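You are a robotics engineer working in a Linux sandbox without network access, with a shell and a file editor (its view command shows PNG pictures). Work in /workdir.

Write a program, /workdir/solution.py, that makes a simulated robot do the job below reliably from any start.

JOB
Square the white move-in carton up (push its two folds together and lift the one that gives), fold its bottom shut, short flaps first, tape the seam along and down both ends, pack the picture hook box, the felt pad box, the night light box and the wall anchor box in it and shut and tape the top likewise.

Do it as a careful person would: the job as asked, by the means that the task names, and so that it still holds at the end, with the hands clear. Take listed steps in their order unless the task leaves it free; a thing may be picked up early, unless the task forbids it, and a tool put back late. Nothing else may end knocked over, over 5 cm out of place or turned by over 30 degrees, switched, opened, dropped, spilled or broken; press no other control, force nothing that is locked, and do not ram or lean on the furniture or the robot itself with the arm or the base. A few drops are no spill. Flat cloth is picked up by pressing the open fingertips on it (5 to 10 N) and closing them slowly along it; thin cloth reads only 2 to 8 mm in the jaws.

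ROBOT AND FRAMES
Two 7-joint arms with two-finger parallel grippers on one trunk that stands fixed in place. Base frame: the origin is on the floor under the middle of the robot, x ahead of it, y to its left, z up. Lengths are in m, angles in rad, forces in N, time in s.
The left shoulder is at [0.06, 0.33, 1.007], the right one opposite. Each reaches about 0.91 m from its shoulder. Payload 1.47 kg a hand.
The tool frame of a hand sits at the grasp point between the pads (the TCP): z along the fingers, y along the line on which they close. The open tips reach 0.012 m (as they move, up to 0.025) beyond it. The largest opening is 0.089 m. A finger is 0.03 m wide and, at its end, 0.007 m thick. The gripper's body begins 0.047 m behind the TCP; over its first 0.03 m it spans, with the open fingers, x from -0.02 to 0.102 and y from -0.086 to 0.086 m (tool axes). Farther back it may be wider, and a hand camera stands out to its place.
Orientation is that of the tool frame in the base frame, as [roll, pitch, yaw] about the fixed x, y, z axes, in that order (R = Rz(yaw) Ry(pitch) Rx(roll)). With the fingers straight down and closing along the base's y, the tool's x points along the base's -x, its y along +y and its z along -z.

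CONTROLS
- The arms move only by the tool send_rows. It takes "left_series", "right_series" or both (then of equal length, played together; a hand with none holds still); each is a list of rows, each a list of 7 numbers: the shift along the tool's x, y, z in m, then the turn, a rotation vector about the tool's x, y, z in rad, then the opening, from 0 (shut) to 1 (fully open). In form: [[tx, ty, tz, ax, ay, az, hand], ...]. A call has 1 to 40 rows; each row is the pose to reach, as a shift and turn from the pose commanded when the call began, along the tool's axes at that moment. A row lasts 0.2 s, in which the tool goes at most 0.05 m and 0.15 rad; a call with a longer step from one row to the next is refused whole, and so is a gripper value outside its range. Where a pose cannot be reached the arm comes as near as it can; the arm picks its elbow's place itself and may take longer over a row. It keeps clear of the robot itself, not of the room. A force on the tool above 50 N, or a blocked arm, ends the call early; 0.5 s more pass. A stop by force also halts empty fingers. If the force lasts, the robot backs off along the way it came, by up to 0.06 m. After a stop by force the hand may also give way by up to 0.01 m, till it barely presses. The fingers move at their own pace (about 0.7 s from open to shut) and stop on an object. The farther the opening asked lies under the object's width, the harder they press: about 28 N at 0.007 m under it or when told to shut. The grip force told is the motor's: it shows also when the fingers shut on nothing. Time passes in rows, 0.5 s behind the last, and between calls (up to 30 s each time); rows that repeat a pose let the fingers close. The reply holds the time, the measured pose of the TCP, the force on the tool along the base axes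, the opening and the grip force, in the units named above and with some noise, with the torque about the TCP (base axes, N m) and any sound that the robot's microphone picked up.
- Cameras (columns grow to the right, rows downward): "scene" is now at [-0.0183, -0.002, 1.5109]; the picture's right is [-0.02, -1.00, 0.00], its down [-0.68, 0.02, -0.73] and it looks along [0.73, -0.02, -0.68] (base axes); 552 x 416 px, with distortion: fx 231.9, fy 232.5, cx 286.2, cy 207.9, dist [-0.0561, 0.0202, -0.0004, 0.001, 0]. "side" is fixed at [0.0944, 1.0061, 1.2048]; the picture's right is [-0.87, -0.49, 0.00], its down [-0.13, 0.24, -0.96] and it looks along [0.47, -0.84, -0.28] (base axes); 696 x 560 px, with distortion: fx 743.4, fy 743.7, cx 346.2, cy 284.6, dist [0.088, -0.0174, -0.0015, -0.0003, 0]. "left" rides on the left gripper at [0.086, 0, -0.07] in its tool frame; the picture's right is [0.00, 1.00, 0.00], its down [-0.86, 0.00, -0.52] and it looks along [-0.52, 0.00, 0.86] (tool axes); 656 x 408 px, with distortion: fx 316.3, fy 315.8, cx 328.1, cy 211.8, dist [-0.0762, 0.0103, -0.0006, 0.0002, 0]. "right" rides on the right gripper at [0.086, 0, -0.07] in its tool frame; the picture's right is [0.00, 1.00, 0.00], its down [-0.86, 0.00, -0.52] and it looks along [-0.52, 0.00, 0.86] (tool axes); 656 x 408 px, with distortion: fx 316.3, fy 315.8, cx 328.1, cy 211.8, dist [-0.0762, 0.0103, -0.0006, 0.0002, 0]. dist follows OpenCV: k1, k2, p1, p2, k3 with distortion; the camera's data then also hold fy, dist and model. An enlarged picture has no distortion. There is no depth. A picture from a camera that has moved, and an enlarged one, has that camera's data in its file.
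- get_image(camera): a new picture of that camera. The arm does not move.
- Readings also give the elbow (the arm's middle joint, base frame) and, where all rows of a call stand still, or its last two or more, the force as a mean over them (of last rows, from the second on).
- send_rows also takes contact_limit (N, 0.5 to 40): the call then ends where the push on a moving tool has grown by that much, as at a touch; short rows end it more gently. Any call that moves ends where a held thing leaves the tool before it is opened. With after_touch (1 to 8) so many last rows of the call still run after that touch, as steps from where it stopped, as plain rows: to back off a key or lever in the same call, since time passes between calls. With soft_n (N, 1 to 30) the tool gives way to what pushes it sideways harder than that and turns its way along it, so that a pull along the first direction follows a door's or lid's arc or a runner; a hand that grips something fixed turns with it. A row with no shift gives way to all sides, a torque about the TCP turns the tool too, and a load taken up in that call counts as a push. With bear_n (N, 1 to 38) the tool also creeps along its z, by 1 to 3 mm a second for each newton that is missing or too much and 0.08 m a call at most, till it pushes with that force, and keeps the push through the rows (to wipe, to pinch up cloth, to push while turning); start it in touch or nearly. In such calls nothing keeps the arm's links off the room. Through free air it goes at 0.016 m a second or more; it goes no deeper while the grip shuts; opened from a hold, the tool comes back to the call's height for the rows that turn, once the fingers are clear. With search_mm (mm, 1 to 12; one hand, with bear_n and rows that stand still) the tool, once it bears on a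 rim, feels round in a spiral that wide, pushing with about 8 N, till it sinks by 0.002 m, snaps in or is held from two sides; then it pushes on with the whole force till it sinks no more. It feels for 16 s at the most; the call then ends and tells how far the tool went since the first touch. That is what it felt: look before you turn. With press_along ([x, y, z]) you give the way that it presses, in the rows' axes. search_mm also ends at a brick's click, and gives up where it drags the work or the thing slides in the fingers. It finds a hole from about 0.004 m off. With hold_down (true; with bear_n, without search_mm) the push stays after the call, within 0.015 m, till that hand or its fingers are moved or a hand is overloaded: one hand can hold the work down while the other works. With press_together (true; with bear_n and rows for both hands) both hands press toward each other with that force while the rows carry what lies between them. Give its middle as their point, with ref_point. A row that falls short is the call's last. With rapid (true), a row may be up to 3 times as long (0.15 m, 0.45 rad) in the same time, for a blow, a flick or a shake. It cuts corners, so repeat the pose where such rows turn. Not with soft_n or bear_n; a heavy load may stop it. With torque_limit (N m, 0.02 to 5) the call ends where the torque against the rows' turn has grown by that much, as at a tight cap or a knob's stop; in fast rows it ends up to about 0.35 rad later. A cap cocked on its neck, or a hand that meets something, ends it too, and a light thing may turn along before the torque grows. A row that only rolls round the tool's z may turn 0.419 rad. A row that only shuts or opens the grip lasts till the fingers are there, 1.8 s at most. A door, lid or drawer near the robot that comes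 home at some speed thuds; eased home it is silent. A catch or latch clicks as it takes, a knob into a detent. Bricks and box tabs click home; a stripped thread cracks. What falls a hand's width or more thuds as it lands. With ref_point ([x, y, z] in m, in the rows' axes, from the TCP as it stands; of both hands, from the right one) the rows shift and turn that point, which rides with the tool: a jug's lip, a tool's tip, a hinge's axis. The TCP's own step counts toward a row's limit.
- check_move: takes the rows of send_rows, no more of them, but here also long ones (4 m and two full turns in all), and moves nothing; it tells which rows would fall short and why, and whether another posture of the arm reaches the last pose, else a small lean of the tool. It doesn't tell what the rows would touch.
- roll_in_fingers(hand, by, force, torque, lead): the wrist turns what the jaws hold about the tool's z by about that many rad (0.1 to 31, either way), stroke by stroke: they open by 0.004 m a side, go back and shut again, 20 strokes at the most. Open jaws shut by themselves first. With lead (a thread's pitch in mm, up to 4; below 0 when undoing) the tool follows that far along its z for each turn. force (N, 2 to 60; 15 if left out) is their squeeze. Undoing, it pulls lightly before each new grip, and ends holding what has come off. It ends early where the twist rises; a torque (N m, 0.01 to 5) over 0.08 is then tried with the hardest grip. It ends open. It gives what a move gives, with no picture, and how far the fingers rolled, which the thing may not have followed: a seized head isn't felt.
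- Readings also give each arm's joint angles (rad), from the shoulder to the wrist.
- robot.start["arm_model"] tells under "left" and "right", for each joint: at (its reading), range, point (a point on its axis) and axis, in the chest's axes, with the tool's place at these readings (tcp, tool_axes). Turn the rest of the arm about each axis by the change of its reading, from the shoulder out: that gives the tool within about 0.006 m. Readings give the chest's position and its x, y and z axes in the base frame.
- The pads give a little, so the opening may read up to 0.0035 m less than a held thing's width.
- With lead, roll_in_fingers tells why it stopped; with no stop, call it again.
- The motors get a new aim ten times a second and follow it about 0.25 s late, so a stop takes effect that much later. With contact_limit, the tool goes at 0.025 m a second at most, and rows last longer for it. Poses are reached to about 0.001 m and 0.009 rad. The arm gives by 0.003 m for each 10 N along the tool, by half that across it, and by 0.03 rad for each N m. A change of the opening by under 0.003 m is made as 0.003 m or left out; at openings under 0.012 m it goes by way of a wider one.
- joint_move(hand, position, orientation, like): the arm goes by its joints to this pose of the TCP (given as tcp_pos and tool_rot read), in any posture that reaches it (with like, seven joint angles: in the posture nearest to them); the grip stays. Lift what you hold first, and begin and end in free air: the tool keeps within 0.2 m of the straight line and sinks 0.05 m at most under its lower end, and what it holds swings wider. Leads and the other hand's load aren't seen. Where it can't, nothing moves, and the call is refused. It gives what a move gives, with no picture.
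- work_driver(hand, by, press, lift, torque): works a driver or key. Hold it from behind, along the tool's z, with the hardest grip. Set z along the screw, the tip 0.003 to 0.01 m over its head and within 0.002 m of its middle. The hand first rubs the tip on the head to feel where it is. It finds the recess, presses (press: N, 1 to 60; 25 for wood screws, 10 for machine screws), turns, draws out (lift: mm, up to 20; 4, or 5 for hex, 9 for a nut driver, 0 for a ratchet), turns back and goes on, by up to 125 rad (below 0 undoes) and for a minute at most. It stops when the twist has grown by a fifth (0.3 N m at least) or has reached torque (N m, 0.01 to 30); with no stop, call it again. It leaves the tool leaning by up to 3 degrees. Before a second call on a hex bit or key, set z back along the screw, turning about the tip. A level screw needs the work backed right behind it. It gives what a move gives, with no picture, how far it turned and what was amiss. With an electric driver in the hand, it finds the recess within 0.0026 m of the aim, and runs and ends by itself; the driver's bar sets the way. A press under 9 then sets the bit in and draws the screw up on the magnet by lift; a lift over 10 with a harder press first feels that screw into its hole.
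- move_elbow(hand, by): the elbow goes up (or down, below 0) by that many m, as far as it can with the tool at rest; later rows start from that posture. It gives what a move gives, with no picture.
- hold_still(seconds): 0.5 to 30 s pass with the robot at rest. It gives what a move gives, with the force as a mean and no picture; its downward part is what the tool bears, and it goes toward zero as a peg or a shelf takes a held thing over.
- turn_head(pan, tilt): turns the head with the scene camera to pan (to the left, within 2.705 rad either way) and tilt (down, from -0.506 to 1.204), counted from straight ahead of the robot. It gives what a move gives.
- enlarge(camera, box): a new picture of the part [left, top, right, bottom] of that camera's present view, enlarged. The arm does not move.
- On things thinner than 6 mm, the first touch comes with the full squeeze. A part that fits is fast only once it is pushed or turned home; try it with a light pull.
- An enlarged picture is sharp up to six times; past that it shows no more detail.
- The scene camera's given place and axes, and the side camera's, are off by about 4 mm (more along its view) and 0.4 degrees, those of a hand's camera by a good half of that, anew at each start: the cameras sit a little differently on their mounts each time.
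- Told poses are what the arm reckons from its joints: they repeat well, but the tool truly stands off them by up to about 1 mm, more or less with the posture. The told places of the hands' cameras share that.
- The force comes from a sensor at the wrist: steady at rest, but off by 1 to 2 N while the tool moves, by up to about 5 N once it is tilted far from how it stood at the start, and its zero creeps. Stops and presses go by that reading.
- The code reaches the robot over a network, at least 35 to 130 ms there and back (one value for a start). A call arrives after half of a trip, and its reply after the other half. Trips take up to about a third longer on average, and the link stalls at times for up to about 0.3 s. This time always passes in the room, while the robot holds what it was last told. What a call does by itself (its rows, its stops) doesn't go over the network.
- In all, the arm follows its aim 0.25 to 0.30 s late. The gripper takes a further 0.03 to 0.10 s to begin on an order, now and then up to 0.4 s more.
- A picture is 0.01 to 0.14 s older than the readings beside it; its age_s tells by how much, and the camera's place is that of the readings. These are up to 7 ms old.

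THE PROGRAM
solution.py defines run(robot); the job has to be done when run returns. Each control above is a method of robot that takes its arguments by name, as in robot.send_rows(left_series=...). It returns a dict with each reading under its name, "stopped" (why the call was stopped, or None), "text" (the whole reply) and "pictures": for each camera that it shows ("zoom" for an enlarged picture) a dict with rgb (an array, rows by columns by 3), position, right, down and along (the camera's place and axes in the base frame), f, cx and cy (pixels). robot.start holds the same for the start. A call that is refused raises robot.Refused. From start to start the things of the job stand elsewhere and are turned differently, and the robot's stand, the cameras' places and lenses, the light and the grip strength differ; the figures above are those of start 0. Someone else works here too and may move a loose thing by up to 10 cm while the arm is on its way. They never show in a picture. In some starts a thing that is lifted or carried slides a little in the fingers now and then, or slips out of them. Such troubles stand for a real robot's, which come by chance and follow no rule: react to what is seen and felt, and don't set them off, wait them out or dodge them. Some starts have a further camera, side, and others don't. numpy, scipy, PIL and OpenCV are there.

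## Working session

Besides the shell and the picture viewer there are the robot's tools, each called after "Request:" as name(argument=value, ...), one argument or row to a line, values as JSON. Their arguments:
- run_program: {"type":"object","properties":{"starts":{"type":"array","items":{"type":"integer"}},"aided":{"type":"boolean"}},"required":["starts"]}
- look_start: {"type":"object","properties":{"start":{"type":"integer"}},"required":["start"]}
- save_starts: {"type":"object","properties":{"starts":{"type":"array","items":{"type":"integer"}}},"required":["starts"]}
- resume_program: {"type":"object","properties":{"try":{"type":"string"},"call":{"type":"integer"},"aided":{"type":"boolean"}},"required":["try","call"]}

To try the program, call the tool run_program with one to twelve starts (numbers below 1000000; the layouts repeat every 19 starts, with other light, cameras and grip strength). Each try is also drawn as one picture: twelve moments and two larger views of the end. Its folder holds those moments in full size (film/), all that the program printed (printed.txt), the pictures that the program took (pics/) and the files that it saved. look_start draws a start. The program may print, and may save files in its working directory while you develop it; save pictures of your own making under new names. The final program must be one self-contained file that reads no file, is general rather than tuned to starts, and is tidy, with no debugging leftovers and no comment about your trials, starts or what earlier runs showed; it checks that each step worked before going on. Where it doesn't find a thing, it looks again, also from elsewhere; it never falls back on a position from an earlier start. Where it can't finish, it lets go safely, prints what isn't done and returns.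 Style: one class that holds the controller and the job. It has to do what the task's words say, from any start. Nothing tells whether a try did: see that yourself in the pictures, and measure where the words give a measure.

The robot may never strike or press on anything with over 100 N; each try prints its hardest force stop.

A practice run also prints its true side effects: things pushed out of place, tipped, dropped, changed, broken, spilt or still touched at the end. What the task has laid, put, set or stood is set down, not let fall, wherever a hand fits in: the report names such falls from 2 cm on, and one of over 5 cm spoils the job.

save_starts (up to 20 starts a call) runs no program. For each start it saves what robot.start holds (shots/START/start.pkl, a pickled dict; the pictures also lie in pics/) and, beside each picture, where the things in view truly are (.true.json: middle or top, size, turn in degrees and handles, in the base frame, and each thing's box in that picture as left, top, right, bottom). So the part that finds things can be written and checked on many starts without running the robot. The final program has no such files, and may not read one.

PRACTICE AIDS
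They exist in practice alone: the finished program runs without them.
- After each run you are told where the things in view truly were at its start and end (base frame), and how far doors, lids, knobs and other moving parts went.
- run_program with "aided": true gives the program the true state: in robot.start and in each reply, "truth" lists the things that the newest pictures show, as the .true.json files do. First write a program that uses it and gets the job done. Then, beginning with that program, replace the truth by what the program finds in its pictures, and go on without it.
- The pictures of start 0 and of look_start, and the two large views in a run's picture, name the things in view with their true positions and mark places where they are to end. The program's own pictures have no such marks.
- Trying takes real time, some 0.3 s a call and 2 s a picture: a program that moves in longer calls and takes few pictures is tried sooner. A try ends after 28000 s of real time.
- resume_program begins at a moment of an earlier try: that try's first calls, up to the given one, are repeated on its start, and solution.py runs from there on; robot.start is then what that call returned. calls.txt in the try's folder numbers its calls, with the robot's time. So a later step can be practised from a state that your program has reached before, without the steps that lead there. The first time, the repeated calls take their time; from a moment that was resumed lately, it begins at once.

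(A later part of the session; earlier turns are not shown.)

```bash
cd /workdir && sed -n 1,440p src/d_job.py
```

```text
    # Squaring the carton up

    def survey(self):
        self.park(*HANDS, height=1.0)
        self.call("turn_head", pan=-0.12, tilt=0.87)
        self.look_around()
        self.carton = self.calibrate(self.find_flat())
        self.gun = self.find_gun()
        self.gun_hold = upright_hold(self.gun)
        self.map_table(self.carton)

    def calibrate(self, flat):
        """Correct the scene camera by the hand camera's nearer view of the flat carton."""
        for _ in range(3):
            self.travel({"right": Pose(point(flat, z=0.98) - 0.05 * AHEAD, leaning(-AHEAD, 20, AHEAD), OPEN)}, 1.0)
            picture = self.picture("get_image", camera="right")
            near, seen = max((fit_edges(magnified(picture, scale), FLAT_EDGES, flat, 0.035, 4)
                              for scale in LENS_DOUBT), key=lambda fit: fit[1])
            self.park("right", height=1.0)
            before, flat = flat, self.fit_flat(flat)
            if seen > 0.6 and apart(flat, before) < 0.004:
                self.correct_sight(point(flat, z=FLAT_TOP), point(near, z=FLAT_TOP))
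                return near
        raise Trouble("the cameras do not agree on the flat carton")

    def hover(self, stances, height, find):
        """Look at the carton, bring the hands to their stances over it and see that it is still there."""
        before, loaded = None, {hand: self.aim[hand] for hand in HANDS if self.held[hand]}
        for _ in range(4):
            self.park(*(hand for hand in HANDS if hand not in loaded), height=height)
            place = find()
            self.travel(stances(place), height)
            if self.stays_put() or (before and apart(before, place) < 0.004):
                return place
            before = place
            if loaded:
                self.travel(loaded, height)
        raise Trouble("the carton does not stay in its place")

    @staticmethod
    def squaring_hands(flat):
        """The hand that stops the one fold and the hand that lifts the other."""
        return HANDS if sin(flat.yaw) < 0 else HANDS[::-1]

    @staticmethod
    def stopping(flat, angle, squeeze):
        """Shut fingers against the fold that stays down; they lean away as the wall comes up."""
        way = heading(flat.yaw)
        lean, rise = np.interp(angle, [45, 75, 100], [15, 42, 50]), np.interp(angle, [45, 80, 100], [0, 0.032, 0.045])
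        edge = point(flat, -FLAT[0] / 2, z=TABLE + CARD + rise) - 0.02 * crosswise(flat)
        edge += way * (squeeze + rise * math.tan(math.radians(90 - max(angle, 45))))
        return tips_at(edge - 0.007 * (way * cos(lean) + UP * sin(lean)), leaning(-way, lean, crosswise(flat)))

    @staticmethod
    def lifting(flat, angle, squeeze):
        """Open fingers astride the fold that gives, on its arc."""
        way, gap, lean = heading(flat.yaw), 0.05, 20
        fold = point(flat, (LENGTH - WIDTH) / 2 + WIDTH * cos(angle), z=TABLE + CARD + WIDTH * sin(angle))
        drop = np.interp(angle, [25, 70, 85, 100], [-0.0008, 0.0135, 0.0135, 0.017])
        slope = min(sin(lean) / cos(lean), cos(angle) / sin(angle))
        edge = fold - 0.02 * crosswise(flat) - UP * drop + way * (CARD * sin(angle) - max(drop, 0.0) * slope)
        edge -= squeeze * (way * cos(min(angle, 45)) + UP * sin(min(angle, 45)) * (angle > 10))
        return tips_at(edge - (way * cos(lean) - UP * sin(lean)) * gap / 2, leaning(way, lean, crosswise(flat)), gap)

    @staticmethod
    def dragging(flat, height):
        """Both open fingertips over the level part of the top layer, so that they hold its turn."""
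        return tips_at(point(flat, 0.025, z=FLAT_TOP + height), leaning(-crosswise(flat), 8, crosswise(flat)), OPEN)

    def flat_spot(self, flat):
        """Where the flat carton leaves room for a hand at each fold."""
        stop, lifter = self.squaring_hands(flat)
        body = patch(-FLAT[0] / 2, FLAT[0] / 2, -FLAT[1] / 2, FLAT[1] / 2)
        near = 0.02 * np.sign(sin(flat.yaw))
        zones = np.vstack([body, patch(-FLAT[0] / 2 - 0.04, -FLAT[0] / 2, -FLAT[1] / 2, FLAT[1] / 2),
                           patch(FLAT[0] / 2, FLAT[0] / 2 + 0.065, near - 0.02, near + 0.02)])

        def poses(place):
            return [(stop, self.stopping(place, 2, -0.015)), (lifter, self.lifting(place, 2, -0.015)),
                    (lifter, self.lifting(place, 110, 0.0)), (lifter, self.lifting(place, 133, 0.0)),
                    *self.clamp(self.lying(place), LENGTH, TABLE + 0.1, 60 if stop == "left" else -30).items()]

        foot = patch(-FLAT[0] / 2 - 0.02, 0.1, -0.05, 0.05)
        return self.best_spot(flat, [flat.yaw], zones, foot, poses, body)

    def make_room(self):
        """Press on the flat carton and slide it clear of its neighbours."""
        for near_enough in (0.012, 0.012, 0.022, 0.022, 0.032):
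            spot = self.flat_spot(self.carton)
            if apart(self.carton, spot) < near_enough:
                return
            self.travel({"right": self.dragging(self.carton, 0.1)}, 0.95)
            flat = self.fit_flat(self.carton)
            if apart(flat, self.carton) < 0.02:
                self.go("right", self.dragging(flat, 0.015))
                self.tare("right")
                if not self.touch("right", -0.03 * UP):
                    raise Trouble("the flat carton is not under the hand")
                self.hold_down("right", 7.0, give=0.0004)
                self.nudge("right", point(spot) - point(flat))
                self.nudge("right", 0.02 * UP)
                flat = flat._replace(x=spot.x, y=spot.y)
            self.park("right", height=0.95)
            self.carton = self.fit_flat(flat)
        raise Trouble("the flat carton does not slide clear")

    def square_up(self):
        """Square the carton, and again from where it has sunk to if it does not stay up."""
        for _ in range(4):
            angle = self.find_tube()
            if angle > 70:
                self.bottom_near = self.squaring_hands(self.carton)[0] == "left"
                return
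            if angle == 2:
                self.carton = self.fit_flat(self.carton)
                self.make_room()
            self.lift_fold(self.carton, angle)
        raise Trouble("the carton does not stay square")

    def lift_fold(self, flat, start):
        """Push the folds together, lift the one that gives and bend the creases past square."""
        stop, lifter = self.squaring_hands(flat)
        way = heading(flat.yaw)
        stances = {stop: self.stopping(flat, 2, -0.014), lifter: self.lifting(flat, 2, -0.014)}
        self.travel({hand: shifted(pose, 0.17 * UP) for hand, pose in stances.items()}, 0.96)
        if start == 2 and apart(self.fit_flat(flat), flat) > 0.008:
            raise Trouble("the flat carton has been moved")
        self.move({hand: [shifted(pose, 0.008 * UP)] for hand, pose in stances.items()})
        self.tare(*HANDS)
        errors = {}
        for hand, pose in stances.items():
            self.touch(hand, -0.022 * UP)
            error = self.pose(hand).at[2] - touching(TABLE * UP, UP, pose.axes, pose.gap).at[2]
            errors[hand] = UP * error * (abs(error) < 0.003)
            self.nudge(hand, 0.003 * UP)

        def play(steps, speed):
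            """Steps are the lifter's angle, the stop's angle and the squeeze; returns the push on the fold."""
            self.move({stop: [shifted(self.stopping(flat, at, squeeze), errors[stop]) for _, at, squeeze in steps],
                       lifter: [shifted(self.lifting(flat, at, squeeze), errors[lifter]) for at, _, squeeze in steps]},
                      speed)
            return -self.force(lifter) @ way

        angle = max(start, 30)
        play([(start, start, squeeze) for squeeze in (-0.014, 0.0, 0.007)], SLOW)
        push = play([(at, at, 0.007) for at in np.linspace(start, angle, 15)], EASY)
        while start == 2:       # It rises as one plate, under a growing push, until its creases give.
            angle += 5
            before, push = push, play([(angle, min(angle, 45), 0.007)], EASY)
            if push < before + 0.8:
                break
            if push > 32 or angle > 55:
                play([(at, min(at, 45), 0.007) for at in np.linspace(angle, 2, 15)] + [(2, 2, -0.014)], EASY)
                raise Trouble("the fold does not give")
        play([(at, at, np.interp(at, [angle, angle + 15], [0.007, 0.0])) for at in np.linspace(angle, 103, 18)], EASY)
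        arc = [within_reach(lifter, self.lifting(flat, at, 0.0), 0.005) for at in (96, 106, 111, 118, 125, 131, 135)]
        retreat = [self.aim[stop]]
        while len(retreat) < len(arc):
            retreat.append(within_reach(stop, shifted(retreat[-1], (UP - way) * 0.04)))
        self.move({stop: retreat[1:], lifter: arc[1:]}, EASY)
        self.wait(12)
        self.go(lifter, *arc[::-1], shifted(self.lifting(flat, 88, -0.01), 0.04 * UP), speed=EASY)
        self.nudge(lifter, 0.06 * UP + 0.12 * way, FAST)

    # Turning it over

    @staticmethod
    def lying(flat, angle=90):
        """The middle of the squared carton, with its yaw from left to right."""
        return Place(*point(flat, (cos(angle) - 1) * WIDTH / 2)[:2], wrap(flat.yaw + 90, 180) - 90)

    @staticmethod
    def clamp(place, span, z, pitch, squeeze=0.0):
        """The hands on two opposite walls: the left is a pivot, the right's two fingers do the turning."""
        way = heading(place.yaw)
        wrist = UP * cos(pitch) - heading(place.yaw + 90) * sin(pitch)
        pivot, turner = leaning(-way, 28, -way), frame(-way * sin(26) - wrist * cos(26), way)
        middle, half = point(place, z=z), (span + 2 * CARD) / 2 - squeeze
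        return {"left": tips_at(middle - way * half + 0.012 * pivot[:, 0], pivot),
                "right": tips_at(middle + way * half + 0.012 * turner[:, 0], turner, 0.06)}

    def roll(self, find, end, span, heights, pitches):
        """Clamp the carton between the hands, lift it, give it a quarter turn and set it down."""
        def play(steps, speed):
            poses = [self.clamp(place, span, z, pitch, squeeze) for place, z, pitch, squeeze in steps]
            self.move({hand: [pose[hand] for pose in poses] for hand in HANDS}, speed)

        def clamped():
            return min(abs(self.force(hand) @ heading(start.yaw)) for hand in HANDS) > 4.0

        (low, high, rest), (first, last) = heights, pitches
        start = self.hover(lambda place: self.clamp(place, span, low + 0.17, np.clip(first, 0, 45), -0.035),
                           low + 0.19, find)
        astride = self.clamp(start, span, low + 0.1, first, -0.03)
        self.move({hand: [within_reach(hand, astride[hand])] for hand in HANDS})
        play([(start, low, first, -0.025)], FAST)
        self.tare(*HANDS)
        play([(start, low, first, 0.008)], 0.006)
        if not clamped():
            raise Trouble("the carton is not between the hands")
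        play([(start, high, first, 0.008)] + [(between(start, end, share), high, first + (last - first) * share, 0.008)
                                              for share in np.linspace(0, 1, 10)[1:]], 0.02)
        if not clamped():
            raise Trouble("the carton has left the hands")
        play([(end, rest + 0.01, last, 0.008)], EASY)
        play([(end, rest, last, 0.008), (end, rest, last, -0.004), (end, rest, last, -0.025)], SLOW)
        above = self.clamp(end, span, rest + 0.17, np.clip(last, 0, 45), -0.04)
        self.move({hand: [shifted(self.aim[hand], 0.03 * UP), within_reach(hand, above[hand])] for hand in HANDS})

    def taping_needs(self, place, middle):
        """The poses of the taping that stretch and fold the arms the most."""
        top = middle + HEIGHT / 2
        beside = shifted(self.taping(place, 0.144, TABLE + 0.055, 0), 0.11 * heading(place.yaw - 90))
        return [("left", self.holding_strip(place, top)), ("left", self.holding_seam(place, top)), ("right", beside),
                ("right", self.taping(place, 0.138, top - 0.05, 0)),
                ("right", self.taping(place, -0.135, top, NEAR_LEAN))]

    def work_spot(self, middle):
        """Where both hands can shut and tape the carton whose walls have their middle at this height.

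        The best place for the taping alone, close to that, is noted as well.
        """
        def needs(place):
            needed = [*self.taping_needs(place, middle), ("left", self.folding_long("left", place, middle, 85)),
                      *self.clamp(place._replace(yaw=place.yaw - 90), WIDTH, middle, -30).items()]
            if middle == UPRIGHT:
                return needed + [("left", self.packing(place, box, *step))
                                 for box in BOXES[:2] for step in ((0.0,), (0.175, 12))]
            return needed + [("left", self.beside_long("left", place, middle)),
                             *((hand, self.folding_short(hand, place, middle, angle))
                               for hand in HANDS for angle in (0, 110))]

        foot = patch(-LENGTH / 2, LENGTH / 2, -WIDTH / 2, WIDTH / 2)
        hands = (patch(-0.08, 0.08, 0.0, WIDTH / 2 + 0.055) if middle == UPRIGHT
                 else patch(-0.03, 0.03, -WIDTH / 2 - 0.055, WIDTH / 2 + 0.055))
        taping = np.vstack([foot, patch(0.0, LENGTH / 2 + 0.09, -0.03, 0.03)])
        gun = joined(self.taping(Place(0.0, 0.0, 0.0), -0.135, middle + HEIGHT / 2, NEAR_LEAN), inverse(self.gun_hold))
        search = partial(self.best_spot, yaws=range(-22, 3, 4), foot=foot * 0.85, butt=gun.at + gun.axes @ GUN_BUTT)
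        spot = search(Place(0.63, -0.15, -14), zones=np.vstack([taping, hands]), poses=needs)
        self.taping_spot = search(spot, zones=taping, poses=partial(self.taping_needs, middle=middle))
        return spot

    @staticmethod
    def pinching(hand, place, middle, depth, gap, angle=0.0):
        """A hand astride the rim of the long flap on its side, which is bent outward by this angle."""
        way, outward = heading(place.yaw), heading(place.yaw + 90) * SIDES[hand]
        flap, skew = UP * cos(angle) + outward * sin(angle), 0.45 if hand == "left" else 0.0
        hinge = point(place, z=middle + HEIGHT / 2) + outward * WIDTH / 2
        return tips_at(hinge + flap * (FLAP - depth), frame(way * skew - flap, way), gap)

    def stand_up(self):
        """Roll the squared carton onto its top flaps."""
        def find():
            angle = self.find_tube()
            return self.lying(self.carton, angle)

        def poses(place):
            return [*self.clamp(place, LENGTH, ON_FLAPS + 0.035, 30 - first).items(),
                    ("right", self.pinching("right", place, ON_FLAPS, 0.0, 0.0))]

        spot, first = self.work_spot(ON_FLAPS), 60 if self.bottom_near else -30
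        zones = np.array([heading(angle) * 0.135 for angle in range(0, 360, 15)])
        foot = patch(-LENGTH / 2, LENGTH / 2, -WIDTH / 2, WIDTH / 2)
        end = self.best_spot(spot._replace(yaw=-80), range(-100, -69, 5), zones, foot, poses)
        self.roll(find, end, LENGTH, (TABLE + (WIDTH + CARD) / 2, 0.902, ON_FLAPS), (first, 30 - first))
        self.carton = end

    def swing_round(self):
        """Take the carton by a flap and slide it round until its seam points at the robot."""
        def pinching(place, depth, gap):
            return self.pinching("right", place, ON_FLAPS, depth, gap)

        spot = self.work_spot(ON_FLAPS)
        for _ in range(3):
            start = self.hover(lambda place: {"right": pinching(place, -0.03, 0.04)}, 1.05, self.find_open_tube)
            self.go("right", pinching(start, -0.02, 0.04), pinching(start, 0.025, 0.04), speed=EASY)
            if self.grip("right", 0.0) > 0.002:
                self.go("right", *(pinching(between(start, spot, share), 0.025, 0.0)
                                   for share in np.linspace(0, 1, 9)[1:]), speed=0.008, turn=0.05)
                self.carton = spot
            self.grip("right", 0.03)
            self.nudge("right", 0.06 * UP)
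            self.park("right")
            self.find_open_tube()
            if apart(self.carton, spot) < 0.02 and abs(self.carton.yaw - spot.yaw) < 5:
                return
        raise Trouble("the carton does not slide round")

    def turn_upright(self):
        """Two quarter turns, by way of standing on an end."""
        def find():
            self.find_shape({self.middle: standing(ON_FLAPS, SHUT) if self.middle == ON_FLAPS else ENDWISE})
            return self.carton._replace(yaw=self.carton.yaw - 90)

        spot = self.work_spot(UPRIGHT)
        for low, high, rest in ((ON_FLAPS, 0.92, ON_END), (ON_END, 0.878, UPRIGHT)):
            if self.middle == low:
                self.roll(find, spot._replace(yaw=spot.yaw - 90), WIDTH, (low, high, rest), (60, -30))
                self.middle, self.carton = rest, spot

    # Folding the flaps

    @staticmethod
    def on_flap(hinge, outward, angle, radius, off, axes, side=1):
        """Shut fingers on the outer face (side -1: the inner) of a flap that is folded in by this angle."""
        normal = (outward * cos(angle) + UP * sin(angle)) * side
        return touching(hinge + radius * (UP * cos(angle) - outward * sin(angle)) + normal * (CARD / 2 + off),
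                        normal, axes)

    def folding_short(self, hand, place, middle, angle, radius=0.05, off=0.0):
        """The right hand takes the far short flap, the left hand the near one."""
        sign, leans = (1, [-0.25, 0.03, 0.03]) if hand == "right" else (-1, [0.35, 0.35, 0.1])
        lean = np.interp(angle, [20, 80, 150], leans)
        outward = heading(place.yaw) * sign
        axes = frame(-UP - outward * lean + heading(place.yaw + 90) * sign * 0.13, outward)
        hinge = point(place, sign * LENGTH / 2, 0.0, middle + SHORT_HINGE)
        return self.on_flap(hinge, outward, angle, radius, off, axes)

    def folding_long(self, hand, place, middle, angle, radius=0.05, off=0.0, along=0.0):
        lean, back = (26.5, 0.4) if hand == "left" else (np.clip(12 - angle, 26.5, 45), 0.0)
        outward = heading(place.yaw + 90) * SIDES[hand]
        hinge = point(place, along, SIDES[hand] * WIDTH / 2, middle + HEIGHT / 2)
        axes = frame(-UP * cos(lean) - outward * sin(lean) + back * heading(place.yaw), outward)
        return self.on_flap(hinge, outward, angle, radius, off, axes)

    def beside_long(self, hand, place, middle, height=0.0):
        """A hand outside the long flap on its side, however far that is spread."""
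        step = (0, 0.03, 0.075) if middle == ON_FLAPS else (SPREAD[hand], 0.1 if hand == "right" else 0.07, 0.01)
        return shifted(self.folding_long(hand, place, middle, *step), height * UP)

    @staticmethod
    def holding_short(place, along, z, gap=OPEN):
        """The right hand with its fingertips in line with the seam, out of the left long flap's way."""
        outward = heading(place.yaw - 90)
        return touching(point(place, along, -0.038, z), UP, leaning(outward, 12, outward), gap)

    @staticmethod
    def holding_seam(place, z):
        """Open jaws with a fingertip on each long flap, near the end where the tape comes last."""
        way = heading(place.yaw)
        return touching(point(place, -0.05, 0.0, z), UP, leaning(-way, 28, way), 0.06)

    @staticmethod
    def holding_strip(place, z):
        """Shut fingers on the left long flap, out of the gun's way."""
        return touching(point(place, -0.02, 0.058, z), UP, leaning(heading(place.yaw + 90), 35, heading(place.yaw)))

    def fold_short_flaps(self):
        """Bend the bottom's short flaps in turn; the idle hand keeps the carton from sliding."""
        def poses(hand, *steps):
            return [self.folding_short(hand, self.carton, ON_FLAPS, *step) for step in steps]

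        self.hover(lambda place: {hand: self.folding_short(hand, place, ON_FLAPS, 0, 0.11, 0.014) for hand in HANDS},
                   ON_FLAPS + 0.18, lambda: self.find_carton(ON_FLAPS, ALL_UP, LONG_UP, shears=(-8, -4, 0, 4, 8)))
        for hand, idle in (HANDS[::-1], HANDS):
            self.move({hand: poses(hand, (0, 0.055, 0.014)), idle: poses(idle, (0, -0.008, 0.014))}, 0.02)
            self.tare(hand)
            self.move({hand: poses(hand, (0, 0.055)), idle: poses(idle, (0, -0.008))}, SLOW)
            self.go(hand, *poses(hand, *((angle, 0.052) for angle in np.linspace(10, 110, 11))), speed=0.008)
            self.dwell(hand, 6)
            self.go(hand, *poses(hand, *((angle,) for angle in np.linspace(110, 45, 5)), (25, 0.06, 0.01)), speed=EASY)
            self.move({hand: poses(hand, (0, 0.055, 0.014)), idle: poses(idle, (0, -0.008, 0.014))}, 0.02)
        self.move({hand: [within_reach(hand, poses(hand, (0, 0.11, 0.014))[0])] for hand in HANDS})

    def dwell(self, hand, seconds):
        """Hold a flap bent, so that its crease sets, and feel that it pushes back."""
        self.wait(seconds)
        if np.linalg.norm(self.force(hand)) < 1.0:
            raise Trouble("a flap has slipped from under the finger")

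    def crease_short_flaps(self):
        """Press both short flaps so far into the empty carton that they spring back no higher than its rim."""
        def play(steps, speed):
            self.move({hand: [self.folding_short(hand, self.carton, ON_FLAPS, *step) for step in steps]
                       for hand in HANDS}, speed)

        self.hover(lambda place: {hand: self.folding_short(hand, place, ON_FLAPS, 0, 0.11, 0.014) for hand in HANDS},
                   ON_FLAPS + 0.16, lambda: self.find_carton(ON_FLAPS, LONG_UP))
        play([(20, 0.1), (50, 0.052)], 0.02)
        play([(angle, 0.052) for angle in np.linspace(60, 156, 10)], 0.008)
        self.wait(10)
        play([(angle,) for angle in np.linspace(156, 70, 6)] + [(20, 0.1)], EASY)

    def pin_short_flaps(self):
        """Fold the top's near flap, then the far one with jaws so wide that they end up holding both down."""
        def near(place, angle, radius=0.046, off=0.0):
            outward = -heading(place.yaw)
            hinge = point(place, -LENGTH / 2, 0.028, UPRIGHT + SHORT_HINGE)
            axes = leaning(outward, np.interp(angle, [0, 65], [18, 38]), outward)
            return self.on_flap(hinge, outward, angle, radius, off, axes)

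        def far(angle, radius=0.064, off=0.0):
            off += CARD / 2
            return self.holding_short(place, (LENGTH - OPEN) / 2 - radius * sin(angle) + off * cos(angle),
                                      UPRIGHT + SHORT_HINGE + radius * cos(angle) + off * sin(angle))

        stack = FLOOR + BOXES[0].height + BOXES[2].height
        place = self.hover(lambda place: {"left": shifted(near(place, 0, 0.11, 0.03), 0.06 * heading(place.yaw + 90)),
                                          "right": self.holding_short(place, 0.05, UPRIGHT + 0.17, 0.0)},
                           UPRIGHT + 0.2, lambda: self.find_carton(UPRIGHT, SHORT_UP, *SHORT_SPRUNG))
        self.tare(*HANDS)
        if self.flaps[1] == 0:
            self.go("right", self.holding_short(place, 0.05, stack + 0.015, 0.0), speed=0.025)
            self.go("right", self.holding_short(place, 0.05, stack + 0.002, 0.0), speed=SLOW)
            self.hold_down("right", 10.0, 0.0004)
        self.go("left", near(place, 0, 0.055, 0.02), speed=0.02)
        self.go("left", *(near(place, angle) for angle in range(0, 101, 10)), speed=0.008)
        self.dwell("left", 0.5)
        self.press("left", -UP, 11.0, 0.018)
        self.go("right", self.holding_short(place, 0.05, UPRIGHT + 0.17, 0.0), speed=0.03)
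        place = self.carton = self.glimpse(standing(UPRIGHT, FAR_UP), 0.03, 7) or place     # The push slides it.
        self.go("right", far(0, 0.11, 0.02), speed=0.03)
        self.grip("right", OPEN)
        self.tare("right")
        self.go("right", far(0, 0.064, 0.02), speed=EASY)
        if self.force("right") @ UP < -3.0:
            raise Trouble("a finger has landed on the far flap's rim")
        self.go("right", *(far(angle) for angle in range(0, 97, 8)), speed=0.008)
        self.dwell("right", 0.5)
        self.hold_down("right", 13.0, 0.0006, 0.035)
        self.go("left", near(place, 70, 0.046, 0.02), near(place, 0, 0.11, 0.03), speed=0.02)
        outside = shifted(self.beside_long("left", place, UPRIGHT, 0.11), 0.1 * heading(place.yaw + 150))
        self.travel({"left": outside}, 1.0)
        self.go("left", self.beside_long("left", place, UPRIGHT, 0.08))

    def fold_long_flap(self, hand, along):
        def poses(*angles):
            return [self.folding_long(hand, self.carton, self.middle, angle, radius, 0.0, along)
                    for angle, radius in zip(angles, np.interp(angles, [0, 45], [0.062, 0.048]))]

        self.go(hand, self.beside_long(hand, self.carton, self.middle))
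        self.tare(hand)
        self.go(hand, *poses(*range(SPREAD[hand], 0, 10) if self.middle == UPRIGHT else (), 0), speed=EASY)
        for angles in ((10, 20), (30, 40), (55, 70, 85, 95)):
            self.go(hand, *poses(*angles), speed=0.008)
            if np.linalg.norm(self.force(hand)) > 22:
                raise Trouble("a long flap catches on the short ones")

    def fold_long_flaps(self):
```

```bash
cd /workdir && sed -n 441,900p src/d_job.py; cat src/e_run.py
```

```text
        """Fold the long flaps over the short ones and end with the left hand on both."""
        middle, top = self.middle, self.middle + HEIGHT / 2 + CARD / 2
        if middle == UPRIGHT and not self.top_folded:
            self.pin_short_flaps()
        else:
            self.hover(lambda place: {hand: self.beside_long(hand, place, middle, 0.11) for hand in HANDS},
                       middle + 0.18, lambda: self.find_carton(middle, LONG_UP, AJAR, SHUT))
        place = self.carton
        if middle == ON_FLAPS:
            self.go("right", self.folding_long("right", place, middle, 0, -0.008, 0.03))
            self.go("right", self.folding_long("right", place, middle, 0, -0.008), speed=0.008)
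        self.fold_long_flap("left", 0.0)
        self.hold_down("left", 18.0)
        if middle == UPRIGHT:
            self.top_folded = True
            self.nudge("right", 0.1 * UP, 0.02)
            self.go("right", self.beside_long("right", place, middle, 0.12))
        self.fold_long_flap("right", 0.05)
        self.go("left", self.folding_long("left", place, middle, 50, 0.06, 0.04), speed=EASY)
        self.travel({"left": self.holding_seam(place, top + 0.075)}, top + 0.1)
        self.tare("left")
        self.go("left", self.holding_seam(place, top + 0.003), speed=0.008)
        self.hold_down("left", 12.0)
        self.go("right", self.folding_long("right", place, middle, 60, 0.05, 0.05, 0.05),
                self.beside_long("right", place, middle, 0.13))
        self.hold_down("left", 16.0)

    # Packing

    def spread_long_flaps(self):
        """Bend the long flaps outward so that a hand fits in; each holds the carton down for the other."""
        def pinch(depth, gap, angle=0.0):
            return self.pinching("left", self.carton, UPRIGHT, depth, gap, angle)

        def push(angle, radius=0.052, off=0.0):
            outward = heading(self.carton.yaw - 90)
            hinge = point(self.carton, 0.0, -WIDTH / 2, UPRIGHT + HEIGHT / 2)
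            return self.on_flap(hinge, outward, -angle, radius, off, leaning(outward, 5 + angle / 8, outward), side=-1)

        self.hover(lambda place: {"left": within_reach("left", pinch(-0.03, 0.04)),
                                  "right": shifted(push(0, 0.12), heading(place.yaw - 90) * 0.1)},
                   0.98, lambda: self.find_carton(UPRIGHT, ALL_UP, SHORT_UP))
        self.go("left", pinch(-0.02, 0.04), pinch(0.035, 0.04), speed=EASY)
        if self.grip("left", 0.0) < 0.002:
            raise Trouble("the left long flap is not in the jaws")
        self.go("right", push(0, 0.11, 0.012), push(0, 0.055, 0.012), speed=0.02)
        self.tare("right")
        self.go("right", *(push(angle) for angle in np.linspace(0, 112, 13)), speed=0.008)
        self.go("left", *(pinch(0.035, 0.0, angle) for angle in range(10, 61, 10)), speed=EASY, turn=0.07)
        self.dwell("right", 5)
        self.go("left", *(pinch(0.035, 0.0, angle) for angle in (45, 30, 18)), speed=EASY, turn=0.07)
        self.go("right", *(push(angle) for angle in range(100, 39, -15)), push(30, 0.06, 0.01), push(20, 0.11),
                speed=EASY)
        self.grip("left", 0.03)
        self.go("left", pinch(-0.03, 0.03, 18), speed=0.02)
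        self.park(*HANDS, height=0.98)

    @staticmethod
    def box_hold(box, turn=0, pitch=BOX_PITCH):
        """The hand on a box, seen from the middle of its underside; turned by 90, it takes the ends."""
        span = box.length if turn % 180 else box.width
        return touching(UP * max(0.003, box.height - 0.026), UP, leaning(-heading(turn), pitch, heading(turn)), span)

    def packing(self, place, box, height, lean=None):
        """The left hand with a box so high above its place in the carton, as it rests on its near edge."""
        index = BOXES.index(box)
        along, least = STACKS[index % 2]
        lean = max(least, lean or 0)
        axes = frame(UP * cos(lean) - heading(place.yaw) * sin(lean), heading(place.yaw - 90))
        edge = point(place, along, -0.02, FLOOR + sum(under.height for under in BOXES[index % 2:index:2]) + height)
        return joined(Pose(edge + axes[:, 1] * box.width / 2, axes), self.box_hold(box))._replace(gap=None)

    def choose_hold(self, box, place):
        """The hand, turn and pitch to take a box with: those for packing if there is reach and room."""
        def spare(choice):
            pose = joined(lying_pose(place, BOARD), self.box_hold(box, *choice[1:]))
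            return min(spare_reach(choice[0], pose), spare_room(self.carton, pose))

        for hands, turns, pitch in ((["left"], (0, 180), BOX_PITCH), (HANDS, (0, 180), 35),
                                    (HANDS, (0, 90, 180, 270), 35), (HANDS, (0, 90, 180, 270), 50)):
            best = max(((hand, turn, pitch) for hand in hands for turn in turns), key=spare)
            if spare(best) > 0.008:
                return best
        raise Trouble(f"the {box.name} lies out of reach")

    def take_box(self, box):
        """Find a box, look again from above, grip it and lift it; returns the hand and its pitch."""
        for _ in range(4):
            guess = place = self.find_box(box)
            hand, turn, pitch = self.choose_hold(box, place)
            hold = self.box_hold(box, turn, pitch)
            wide = hold._replace(gap=min(OPEN, hold.gap + 0.024))

            def above(height):
                pose = joined(lying_pose(place, BOARD), wide)
                return within_reach(hand, shifted(pose, height * unit(UP - pose.axes[:, 2])))

            self.travel({hand: above(0.12)}, 0.98)
            place, seen = self.fit_box(self.picture("get_image", camera=hand), box, guess, 0.018)
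            if seen > 0.75:
                self.go(hand, above(0.04))
                self.tare(hand)
                if not self.touch(hand, above(0.0).at - self.aim[hand].at, 4.0):
                    if abs(self.grip(hand, hold.gap - 0.005) - hold.gap) < 0.004:
                        self.held[hand], self.box_grip, self.last_box = box, hold, box
                        self.correct_sight(point(guess, z=BOARD + box.height), point(place, z=BOARD + box.height))
                        self.go(hand, *(above(height)._replace(gap=None) for height in (0.04, 0.12)), speed=0.02)
                        return hand, pitch
                self.grip(hand, wide.gap)
                self.go(hand, above(0.12))
            self.park(hand, height=0.98)
        raise Trouble(f"the {box.name} is not to be had")

    def set_down(self, hand, pose):
        """Lower the box that a hand holds until it rests, at about this pose, and open the jaws a little."""
        self.tare(hand)
        rests = (self.send(self.rows({hand: [shifted(pose, 0.012 * UP)]}, 0.005, 0.05), contact_limit=5.0)
                 or self.touch(hand, -0.035 * UP))
        if not rests or self.pose(hand).at[2] > pose.at[2] + 0.024:      # It may have slid down in the jaws.
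            raise Trouble(f"the {self.held[hand].name} does not come to rest where it should")
        self.held[hand] = None
        self.grip(hand, min(OPEN, self.pose(hand).gap + 0.0095))

    def put_aside(self, hand):
        """Put the box that a hand holds on a free spot from where the left hand can pack it."""
        def poses(place):
            return [(hand, joined(lying_pose(place, TABLE), self.box_grip)),
                    ("left", joined(lying_pose(place, TABLE), self.box_hold(self.held[hand])))]

        zones = patch(-0.07, 0.07, -0.07, 0.07)
        spot = self.best_spot(Place(0.55, 0.15, -20), range(-80, 41, 20), zones, zones, poses)
        goal = poses(spot)[0][1]._replace(gap=None)
        self.travel({hand: shifted(goal, 0.06 * UP)}, 0.98)
        self.set_down(hand, goal)
        self.last_box = None
        self.nudge(hand, 0.08 * UP)
        self.park(hand, height=0.98)

    def pack(self, box):
        for _ in range(3):
            self.find_carton(UPRIGHT, SHORT_UP)
            if box == self.last_box and self.lies_inside(box):
                return
            self.map_table()
            hand, pitch = self.take_box(box)
            if pitch == BOX_PITCH:
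                break
            self.put_aside(hand)
        else:
            raise Trouble(f"the {box.name} stays out of reach")
        self.go("left", within_reach("left", shifted(self.aim["left"], (0.99 - self.aim["left"].at[2]) * UP)))
        place = self.hover(lambda place: {"left": self.packing(place, box, 0.2, 15)}, 0.99,
                           lambda: self.find_carton(UPRIGHT, SHORT_UP))
        above, inside = (within_reach("left", self.packing(place, box, *step), 0.003) for step in ((0.175, 12), (0.0,)))
        self.go("left", above)
        self.set_down("left", inside)
        self.nudge("left", 0.04 * UP)
        self.go("left", above, speed=0.025)
        if not self.lies_inside(box):
            raise Trouble(f"the {box.name} does not lie in the carton")

    def lies_inside(self, box):
        """Whether the left hand's camera sees the colour of this box within the carton's walls."""
        self.travel({"left": self.packing(self.carton, box, 0.2, 15)}, 0.99)
        picture = self.picture("get_image", camera="left")
        self.park("left", height=0.99)
        inside = lattice(np.arange(-0.1, 0.1, 0.003), np.arange(-0.065, 0.065, 0.003), FLOOR + 0.05)
        shown = colours(sample(picture["rgb"], project(picture, placed(self.carton, inside))))[box.label]
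        return shown.sum() * 0.003 ** 2 > 0.15 * box.length * box.width

    # Taping

    def gripping_gun(self, gun, height, gap, tilt=0.0, pitch=0.0):
        turn = Rotation.from_euler("xy", [tilt, pitch], degrees=True).as_matrix()
        tilted = Pose(GUN_RIM - turn @ GUN_RIM + height * UP, turn)
        return joined(joined(lying_pose(gun), tilted), self.gun_hold)._replace(gap=gap)

    def taping(self, place, along, z, lean):
        """The hand that has the gun's roller here, with the handle leaning toward the near end."""
        axes = frame(heading(place.yaw - 90), heading(place.yaw) * sin(lean) - UP * cos(lean))
        return joined(Pose(point(place, along, 0.0, z) - axes @ ROLLER, axes), self.gun_hold)

    def take_gun(self):
        for _ in range(3):
            above = joined(lying_pose(self.gun, 0.13), on_gun(20))._replace(gap=0.06)
            self.travel({"right": above}, 1.03)
            gun, seen = fit_edges(self.picture("get_image", camera="right"), GUN_EDGES, self.gun, 0.02, 6)
            if seen > 0.5:
                self.gun_hold = self.first_hold = upright_hold(gun)
                self.go("right", self.gripping_gun(gun, 0.035, 0.06))
                self.tare("right")
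                if not self.touch("right", -0.035 * UP, 4.0) and abs(self.grip("right", 0.0) - HANDLE[0]) < 0.005:
                    if not self.gun_home:
                        self.correct_sight(point(self.gun, z=ROLL_TOP), point(gun, z=ROLL_TOP))
                    self.gun, self.gun_home, self.first_slip = gun, self.gun_home or gun, self.find_slip()
                    self.held["right"] = GUN
                    return
                self.grip("right", 0.06)
                self.go("right", within_reach("right", above))
            self.park("right")
            self.gun = self.find_gun()
        raise Trouble("the tape gun is not to be had")

    def gun_way(self, place, along, height, pitch=90, slide=0.0):
        """The gun's way on the table from a place, and on through the air till it hangs beside the carton.

        It is tilted on the table first: lifted level, it would sag in the jaws. With slide it stays down for longer.
        """
        beside = Place(*point(self.carton, along - GUN_RIM[0], -0.08 - GUN_RIM[1])[:2], self.carton.yaw)
        nearer = between(Place(min(place.x, 0.67), max(place.y, -0.55), -35.0), beside, slide)
        low = [self.gripping_gun(between(place, nearer, share), 0.001 * (share > 0), 0.0, tilt)
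               for share, tilt in ((0.0, 0), (0.1, 0), (0.7, 0), (0.8, 15), (0.9, 30), (1.0, 45))]
        high = [self.gripping_gun(between(nearer, beside, share), np.interp(share, [0, 1 / 3, 1], [0, 0.055, height]),
                                  0.0, min(90, 45 + pitch * share / 1.2), pitch * share)
                for share in np.linspace(0, 1, 7)[1:]]
        return low, high

    def put_gun_back(self, low, high=()):
        """Take the gun backward along a way that begins at its home, and let go of it there."""
        self.go("right", *high[::-1], speed=0.025, turn=0.09)
        self.held["right"] = None
        self.go("right", *low[::-1], speed=EASY, turn=0.07)
        self.grip("right", 0.06)
        self.go("right", within_reach("right", shifted(self.aim["right"], 0.12 * UP)))
        self.gun = self.gun_home

    def return_gun(self):
        """From the near wall the gun goes aside and straight down to the table, where a slip does no harm."""
        if self.held["right"]:
            foot = self.middle + HEIGHT / 2 - TAPE_ENDS[self.middle]
            self.put_gun_back(*self.gun_way(self.gun_home, -0.17, foot - TABLE, 72, 0.4))
        self.park(*HANDS)

    def fetch_gun(self):
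        """See that the gun lies in its place; if it has slipped out of the hand, bring it back there."""
        for _ in range(7):
            self.gun = self.fit_gun(self.gun_home)
            if self.gun:
                return
            rest, place = self.find_fallen_gun()
            self.gun = self.fit_gun(place) if rest == ON_PLATE else None
            if self.gun and apart(place, self.gun_home) < 0.04 and abs(wrap(place.yaw - self.gun_home.yaw)) < 25:
                return
            self.shift_gun(rest, self.gun or place)
        raise Trouble("the tape gun does not get back to its place")

    def way_home(self, rest, place, hold):
        """The hand's way with the fallen gun: into the open, round, and then home or over toward its plate.

        It ends early where the arm would not reach or the hand would meet the table.
        """
        def twist(yaw):
            return (yaw + bearing(hold.axes[:, 0]) - LEAST_TWIST["right"]) % 360

        clearing = Place(self.table_edge + 0.2, min(-0.55, self.carton.y - 0.34), -35.0)
        place = place._replace(yaw=clearing.yaw + twist(place.yaw) - twist(clearing.yaw))
        stops = [place, clearing._replace(yaw=place.yaw), clearing] + [self.gun_home] * (rest == ON_PLATE)
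        guns = [joined(lying_pose(between(start, end, share), 0.001), resting(*rest))
                for start, end in zip(stops, stops[1:]) for share in np.linspace(0, 1, 9)]
        guns += [joined(lying_pose(stops[-1]), resting(*angles)) for angles in np.linspace(rest, GUN_RESTS[rest], 7)]
        poses = (joined(gun, joined(inverse(resting(*rest)), hold)) for gun in guns)
        return list(takewhile(lambda pose: spare_reach("right", pose) > 0.004
                              and pose.at[2] + (HAND_CORNERS @ pose.axes[2]).min() > TABLE - 0.012, poses))

    def shift_gun(self, rest, place):
        """Take the fallen gun by its handle, clear of the carton, and as far toward its place as that hold allows."""
        def merit(way):
            rooms = [min(spare_room(self.carton, pose), 0.02) for pose in way]
            return rooms[0] + min(rooms) + 0.01 * len(way) if way else -np.inf

        def drawn_back(pose, by):
            """Along the fingers, but level where one of them lies under the handle."""
            return within_reach("right", shifted(pose, -by * unit(pose.axes[:, 2] * [1, 1, abs(pose.axes[2, 1]) < 0.5])))

        way = max((self.way_home(rest, place, over_handle(rest, *hold)) for hold in HANDLE_HOLDS), key=merit)
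        if len(way) < 4:
            raise Trouble("the tape gun lies out of reach")
        self.travel({"right": drawn_back(way[0], 0.15)._replace(gap=0.06)}, 1.03)
        self.go("right", drawn_back(way[0], 0.05)._replace(gap=0.06), speed=EASY)
        self.tare("right")
        if not self.touch("right", way[0].at - self.aim["right"].at, 4.0):
            if abs(self.grip("right", 0.0) - HANDLE[rest[0] % 180 > 0]) < 0.005:
                self.go("right", *way, speed=EASY, turn=0.07)
        self.grip("right", self.pose("right").gap + 0.02)
        self.go("right", drawn_back(self.aim["right"], 0.085), speed=EASY)
        self.park("right")

    def lay_tape(self):
        """Roll the tape up the far wall, along the seam and down the near wall, and cut it.

        Returns the stretches on which no tape was heard to unroll.
        """
        place, way, missed = self.carton, heading(self.carton.yaw), []
        top, end = self.middle + HEIGHT / 2 + CARD / 2, (LENGTH + CARD) / 2 + ROLLER_RADIUS
        foot = top - TAPE_ENDS[self.middle]

        def roll(*steps):
            self.go("right", *(self.taping(place, *step) for step in steps), speed=0.006, turn=0.05)

        def bear(direction, give, least=5.5):
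            """Press the roller on; returns where it is aimed for that, along the seam and in height."""
            if not self.press("right", direction, 4.0, 0.035, give, excess=1.0):
                raise Trouble("the gun's roller does not meet the carton")
            for _ in range(3):      # A push across the handle pries the jaws, so the force may level off.
                if self.force("right") @ direction < least:
                    self.nudge("right", direction * 2.5 * give, SLOW)
            gun = joined(self.aim["right"], inverse(self.gun_hold))
            aimed = gun.at + gun.axes @ ROLLER
            return local(place, aimed)[0], aimed[2]

        def listen(stretch):
            if "rip" not in self.sounds:
                missed.append(stretch)
            self.sounds = self.sounds.replace("rip", "")

        def carry(*poses):
            self.go("right", *poses, speed=0.025, turn=0.09)
            if not self.check_hold():
                raise Trouble("the tape gun has slid too far in the hand")

        low, high = self.gun_way(self.gun, end + 0.02, 0.055)
        carry(*low, *high)
        self.hold_down("left", 16.0)
        carry(self.taping(place, end + 0.014, foot, 0))
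        roll((end + 0.01, foot, 0))
        self.tare("right")
        self.sounds = ""
        for height, least in (((foot + top) / 2, 5.5), (top, 4.2)):
            far, _ = bear(-way, 0.0012, least)
            roll((far, height, 0))
        listen("far wall")
        clear = top + ROLLER_RADIUS + 0.006
        roll((far + 0.004, top + 0.007, 0), (far, clear, 0), (far - 0.012, clear, 0))
        for along in (0.08, 0.03):
            _, height = bear(-UP, 0.0005)
            roll((along, height, 0))
        listen("seam")
        self.go("left", shifted(self.aim["left"], 0.03 * UP)._replace(gap=0.07), speed=EASY)
        self.go("left", self.holding_strip(place, top + 0.03))
        self.tare("left")
        self.go("left", self.holding_strip(place, top), speed=0.008)
        self.hold_down("left", 16.0)
        self.check_hold()
        _, height = bear(-UP, 0.0005)
        near = -end - 0.006
        steep = max(range(NEAR_LEAN, 54, -2),
                    key=lambda lean: min(0.01, spare_reach("right", self.taping(place, near, top, lean))))
        roll((0.025, height, 0), (-0.02, height, 15), (-0.075, height - 0.002, steep))
        _, height = bear(-UP, 0.001)
        roll((near + 0.02, height, steep))
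        listen("seam")
        roll((near + 0.008, top + 0.009, steep), (near, top + 0.004, steep), (near, top - 0.006, steep))
        for height, least in zip(np.linspace(top - 0.016, foot, 4), (5.5, 5.0, 4.5, 4.5)):
            near, _ = bear(way, 0.0008, least)
            roll((near, height, steep))
        listen("near wall")
        self.sounds = ""
        for lean in (50, 46, 43, 40, 37):
            if "snap" not in self.sounds:
                roll((near, foot + 0.008, lean))
        roll((near - 0.025, foot, 50))
        if "snap" not in self.sounds:
            raise Trouble("the tape is not cut")
        self.go("right", self.taping(place, near - 0.04, foot, 22), speed=EASY, turn=0.07)
        return missed

    def check_tape(self):
        """Look whether tape lies along the whole seam and down the near wall."""
        place, top = self.find_carton(self.middle, SHUT), self.middle + HEIGHT / 2 + CARD
        seam = [point(place, along, 0.0, top) for along in np.linspace(-0.1, 0.1, 11)]
        wall = [point(place, -LENGTH / 2 - CARD, 0.0, top - drop) for drop in (0.018, 0.028, 0.038)]
        picture = self.look_at(point(place, z=self.middle), 0.2)
        for name, spots in (("along the seam", seam), ("down the near wall", wall)):
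            if colours(sample(picture["rgb"], project(picture, spots)))["orange"].mean() < 0.9:
                raise Trouble(f"the tape does not lie all {name}")

    def bring_in_reach(self):
        """Look at the shut carton; the hand that holds it slides it if the gun would not get round both its ends."""
        for slides_left in (2, 1, 0):
            place = self.carton = self.glimpse(standing(self.middle, SHUT), 0.02, 7) or self.carton
            if not slides_left or min(spare_reach(*need) for need in self.taping_needs(place, self.middle)) > 0.009:
                return
            hold = joined(inverse(lying_pose(place)), self.aim["left"])
            self.go("left", *(joined(lying_pose(between(place, self.taping_spot, share)), hold)
                              for share in np.linspace(0, 1, 5)[1:]), speed=SLOW, turn=0.03)
            self.carton = self.taping_spot

    def seal(self):
        self.park(*HANDS)
        if self.gun_home:
            self.fetch_gun()
        else:
            self.gun = self.fit_gun(self.gun) or self.find_gun()
        self.fold_long_flaps()
        self.take_gun()
        self.bring_in_reach()
        missed = self.lay_tape()
        self.attempt(self.return_gun)
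        if missed:
            raise Trouble(f"no tape has come off on the {missed[0]}")
        self.check_tape()

    # The whole job

    def withdraw(self):
        """Put down what the hands hold, let go of the carton and park."""
        def rise(hand):
            if self.held[hand]:
                raised = shifted(self.aim[hand], max(0.0, self.middle + 0.25 - self.aim[hand].at[2]) * UP)
                self.go(hand, within_reach(hand, raised), speed=0.02)

        def put_down(hand):
            if self.held[hand] == GUN:
                self.put_gun_back(*self.gun_way(self.gun_home, 0.05, self.middle + 0.11 - TABLE))
            elif self.held[hand]:
                self.put_aside(hand)

        def let_go(hand):
            if not self.held[hand] and not self.parked(hand):
                self.grip(hand, min(OPEN, self.pose(hand).gap + 0.015))
                self.go(hand, within_reach(hand, shifted(self.aim[hand], 0.06 * UP)), speed=EASY)

        def leave(hand):
            if not self.held[hand]:
                self.park(hand)

        for action in (rise, put_down, let_go, leave) * 2:
            for hand in HANDS[::-1]:
                with contextlib.suppress(Trouble, self.robot.Refused):
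                    action(hand)

    def attempt(self, step):
        """Do a step; if it fails, let go and begin it anew from what is then seen."""
        for tries_left in range(5, -1, -1):
            try:
                return step()
            except (Trouble, self.robot.Refused) as trouble:
                print(f"Trouble: {trouble}")
                self.withdraw()
                if not tries_left or any(self.held.values()):
                    raise

    def stages(self):
        return [("squaring the carton up", [self.survey, self.square_up]),
                ("standing it bottom up", [self.stand_up, self.swing_round]),
                ("folding the bottom's short flaps", [self.fold_short_flaps, self.crease_short_flaps]),
                ("shutting and taping the bottom", [self.seal]),
                ("turning the carton upright", [self.fetch_gun, self.turn_upright, self.spread_long_flaps]),
                *((f"packing the {box.name}", [partial(self.pack, box)]) for box in BOXES),
                ("shutting and taping the top", [self.seal]),
                ("putting the tape gun back", [self.fetch_gun])]

    def do_job(self):
        stages = self.stages()
        for index, (_, steps) in enumerate(stages):
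            try:
                for step in steps:
                    self.attempt(step)
            except (Trouble, self.robot.Refused):
                print("Not done: " + "; ".join(name for name, _ in stages[index:]) + ".")
                return
        print("The carton is packed and taped.")


def run(robot):
    CartonJob(robot).do_job()
```

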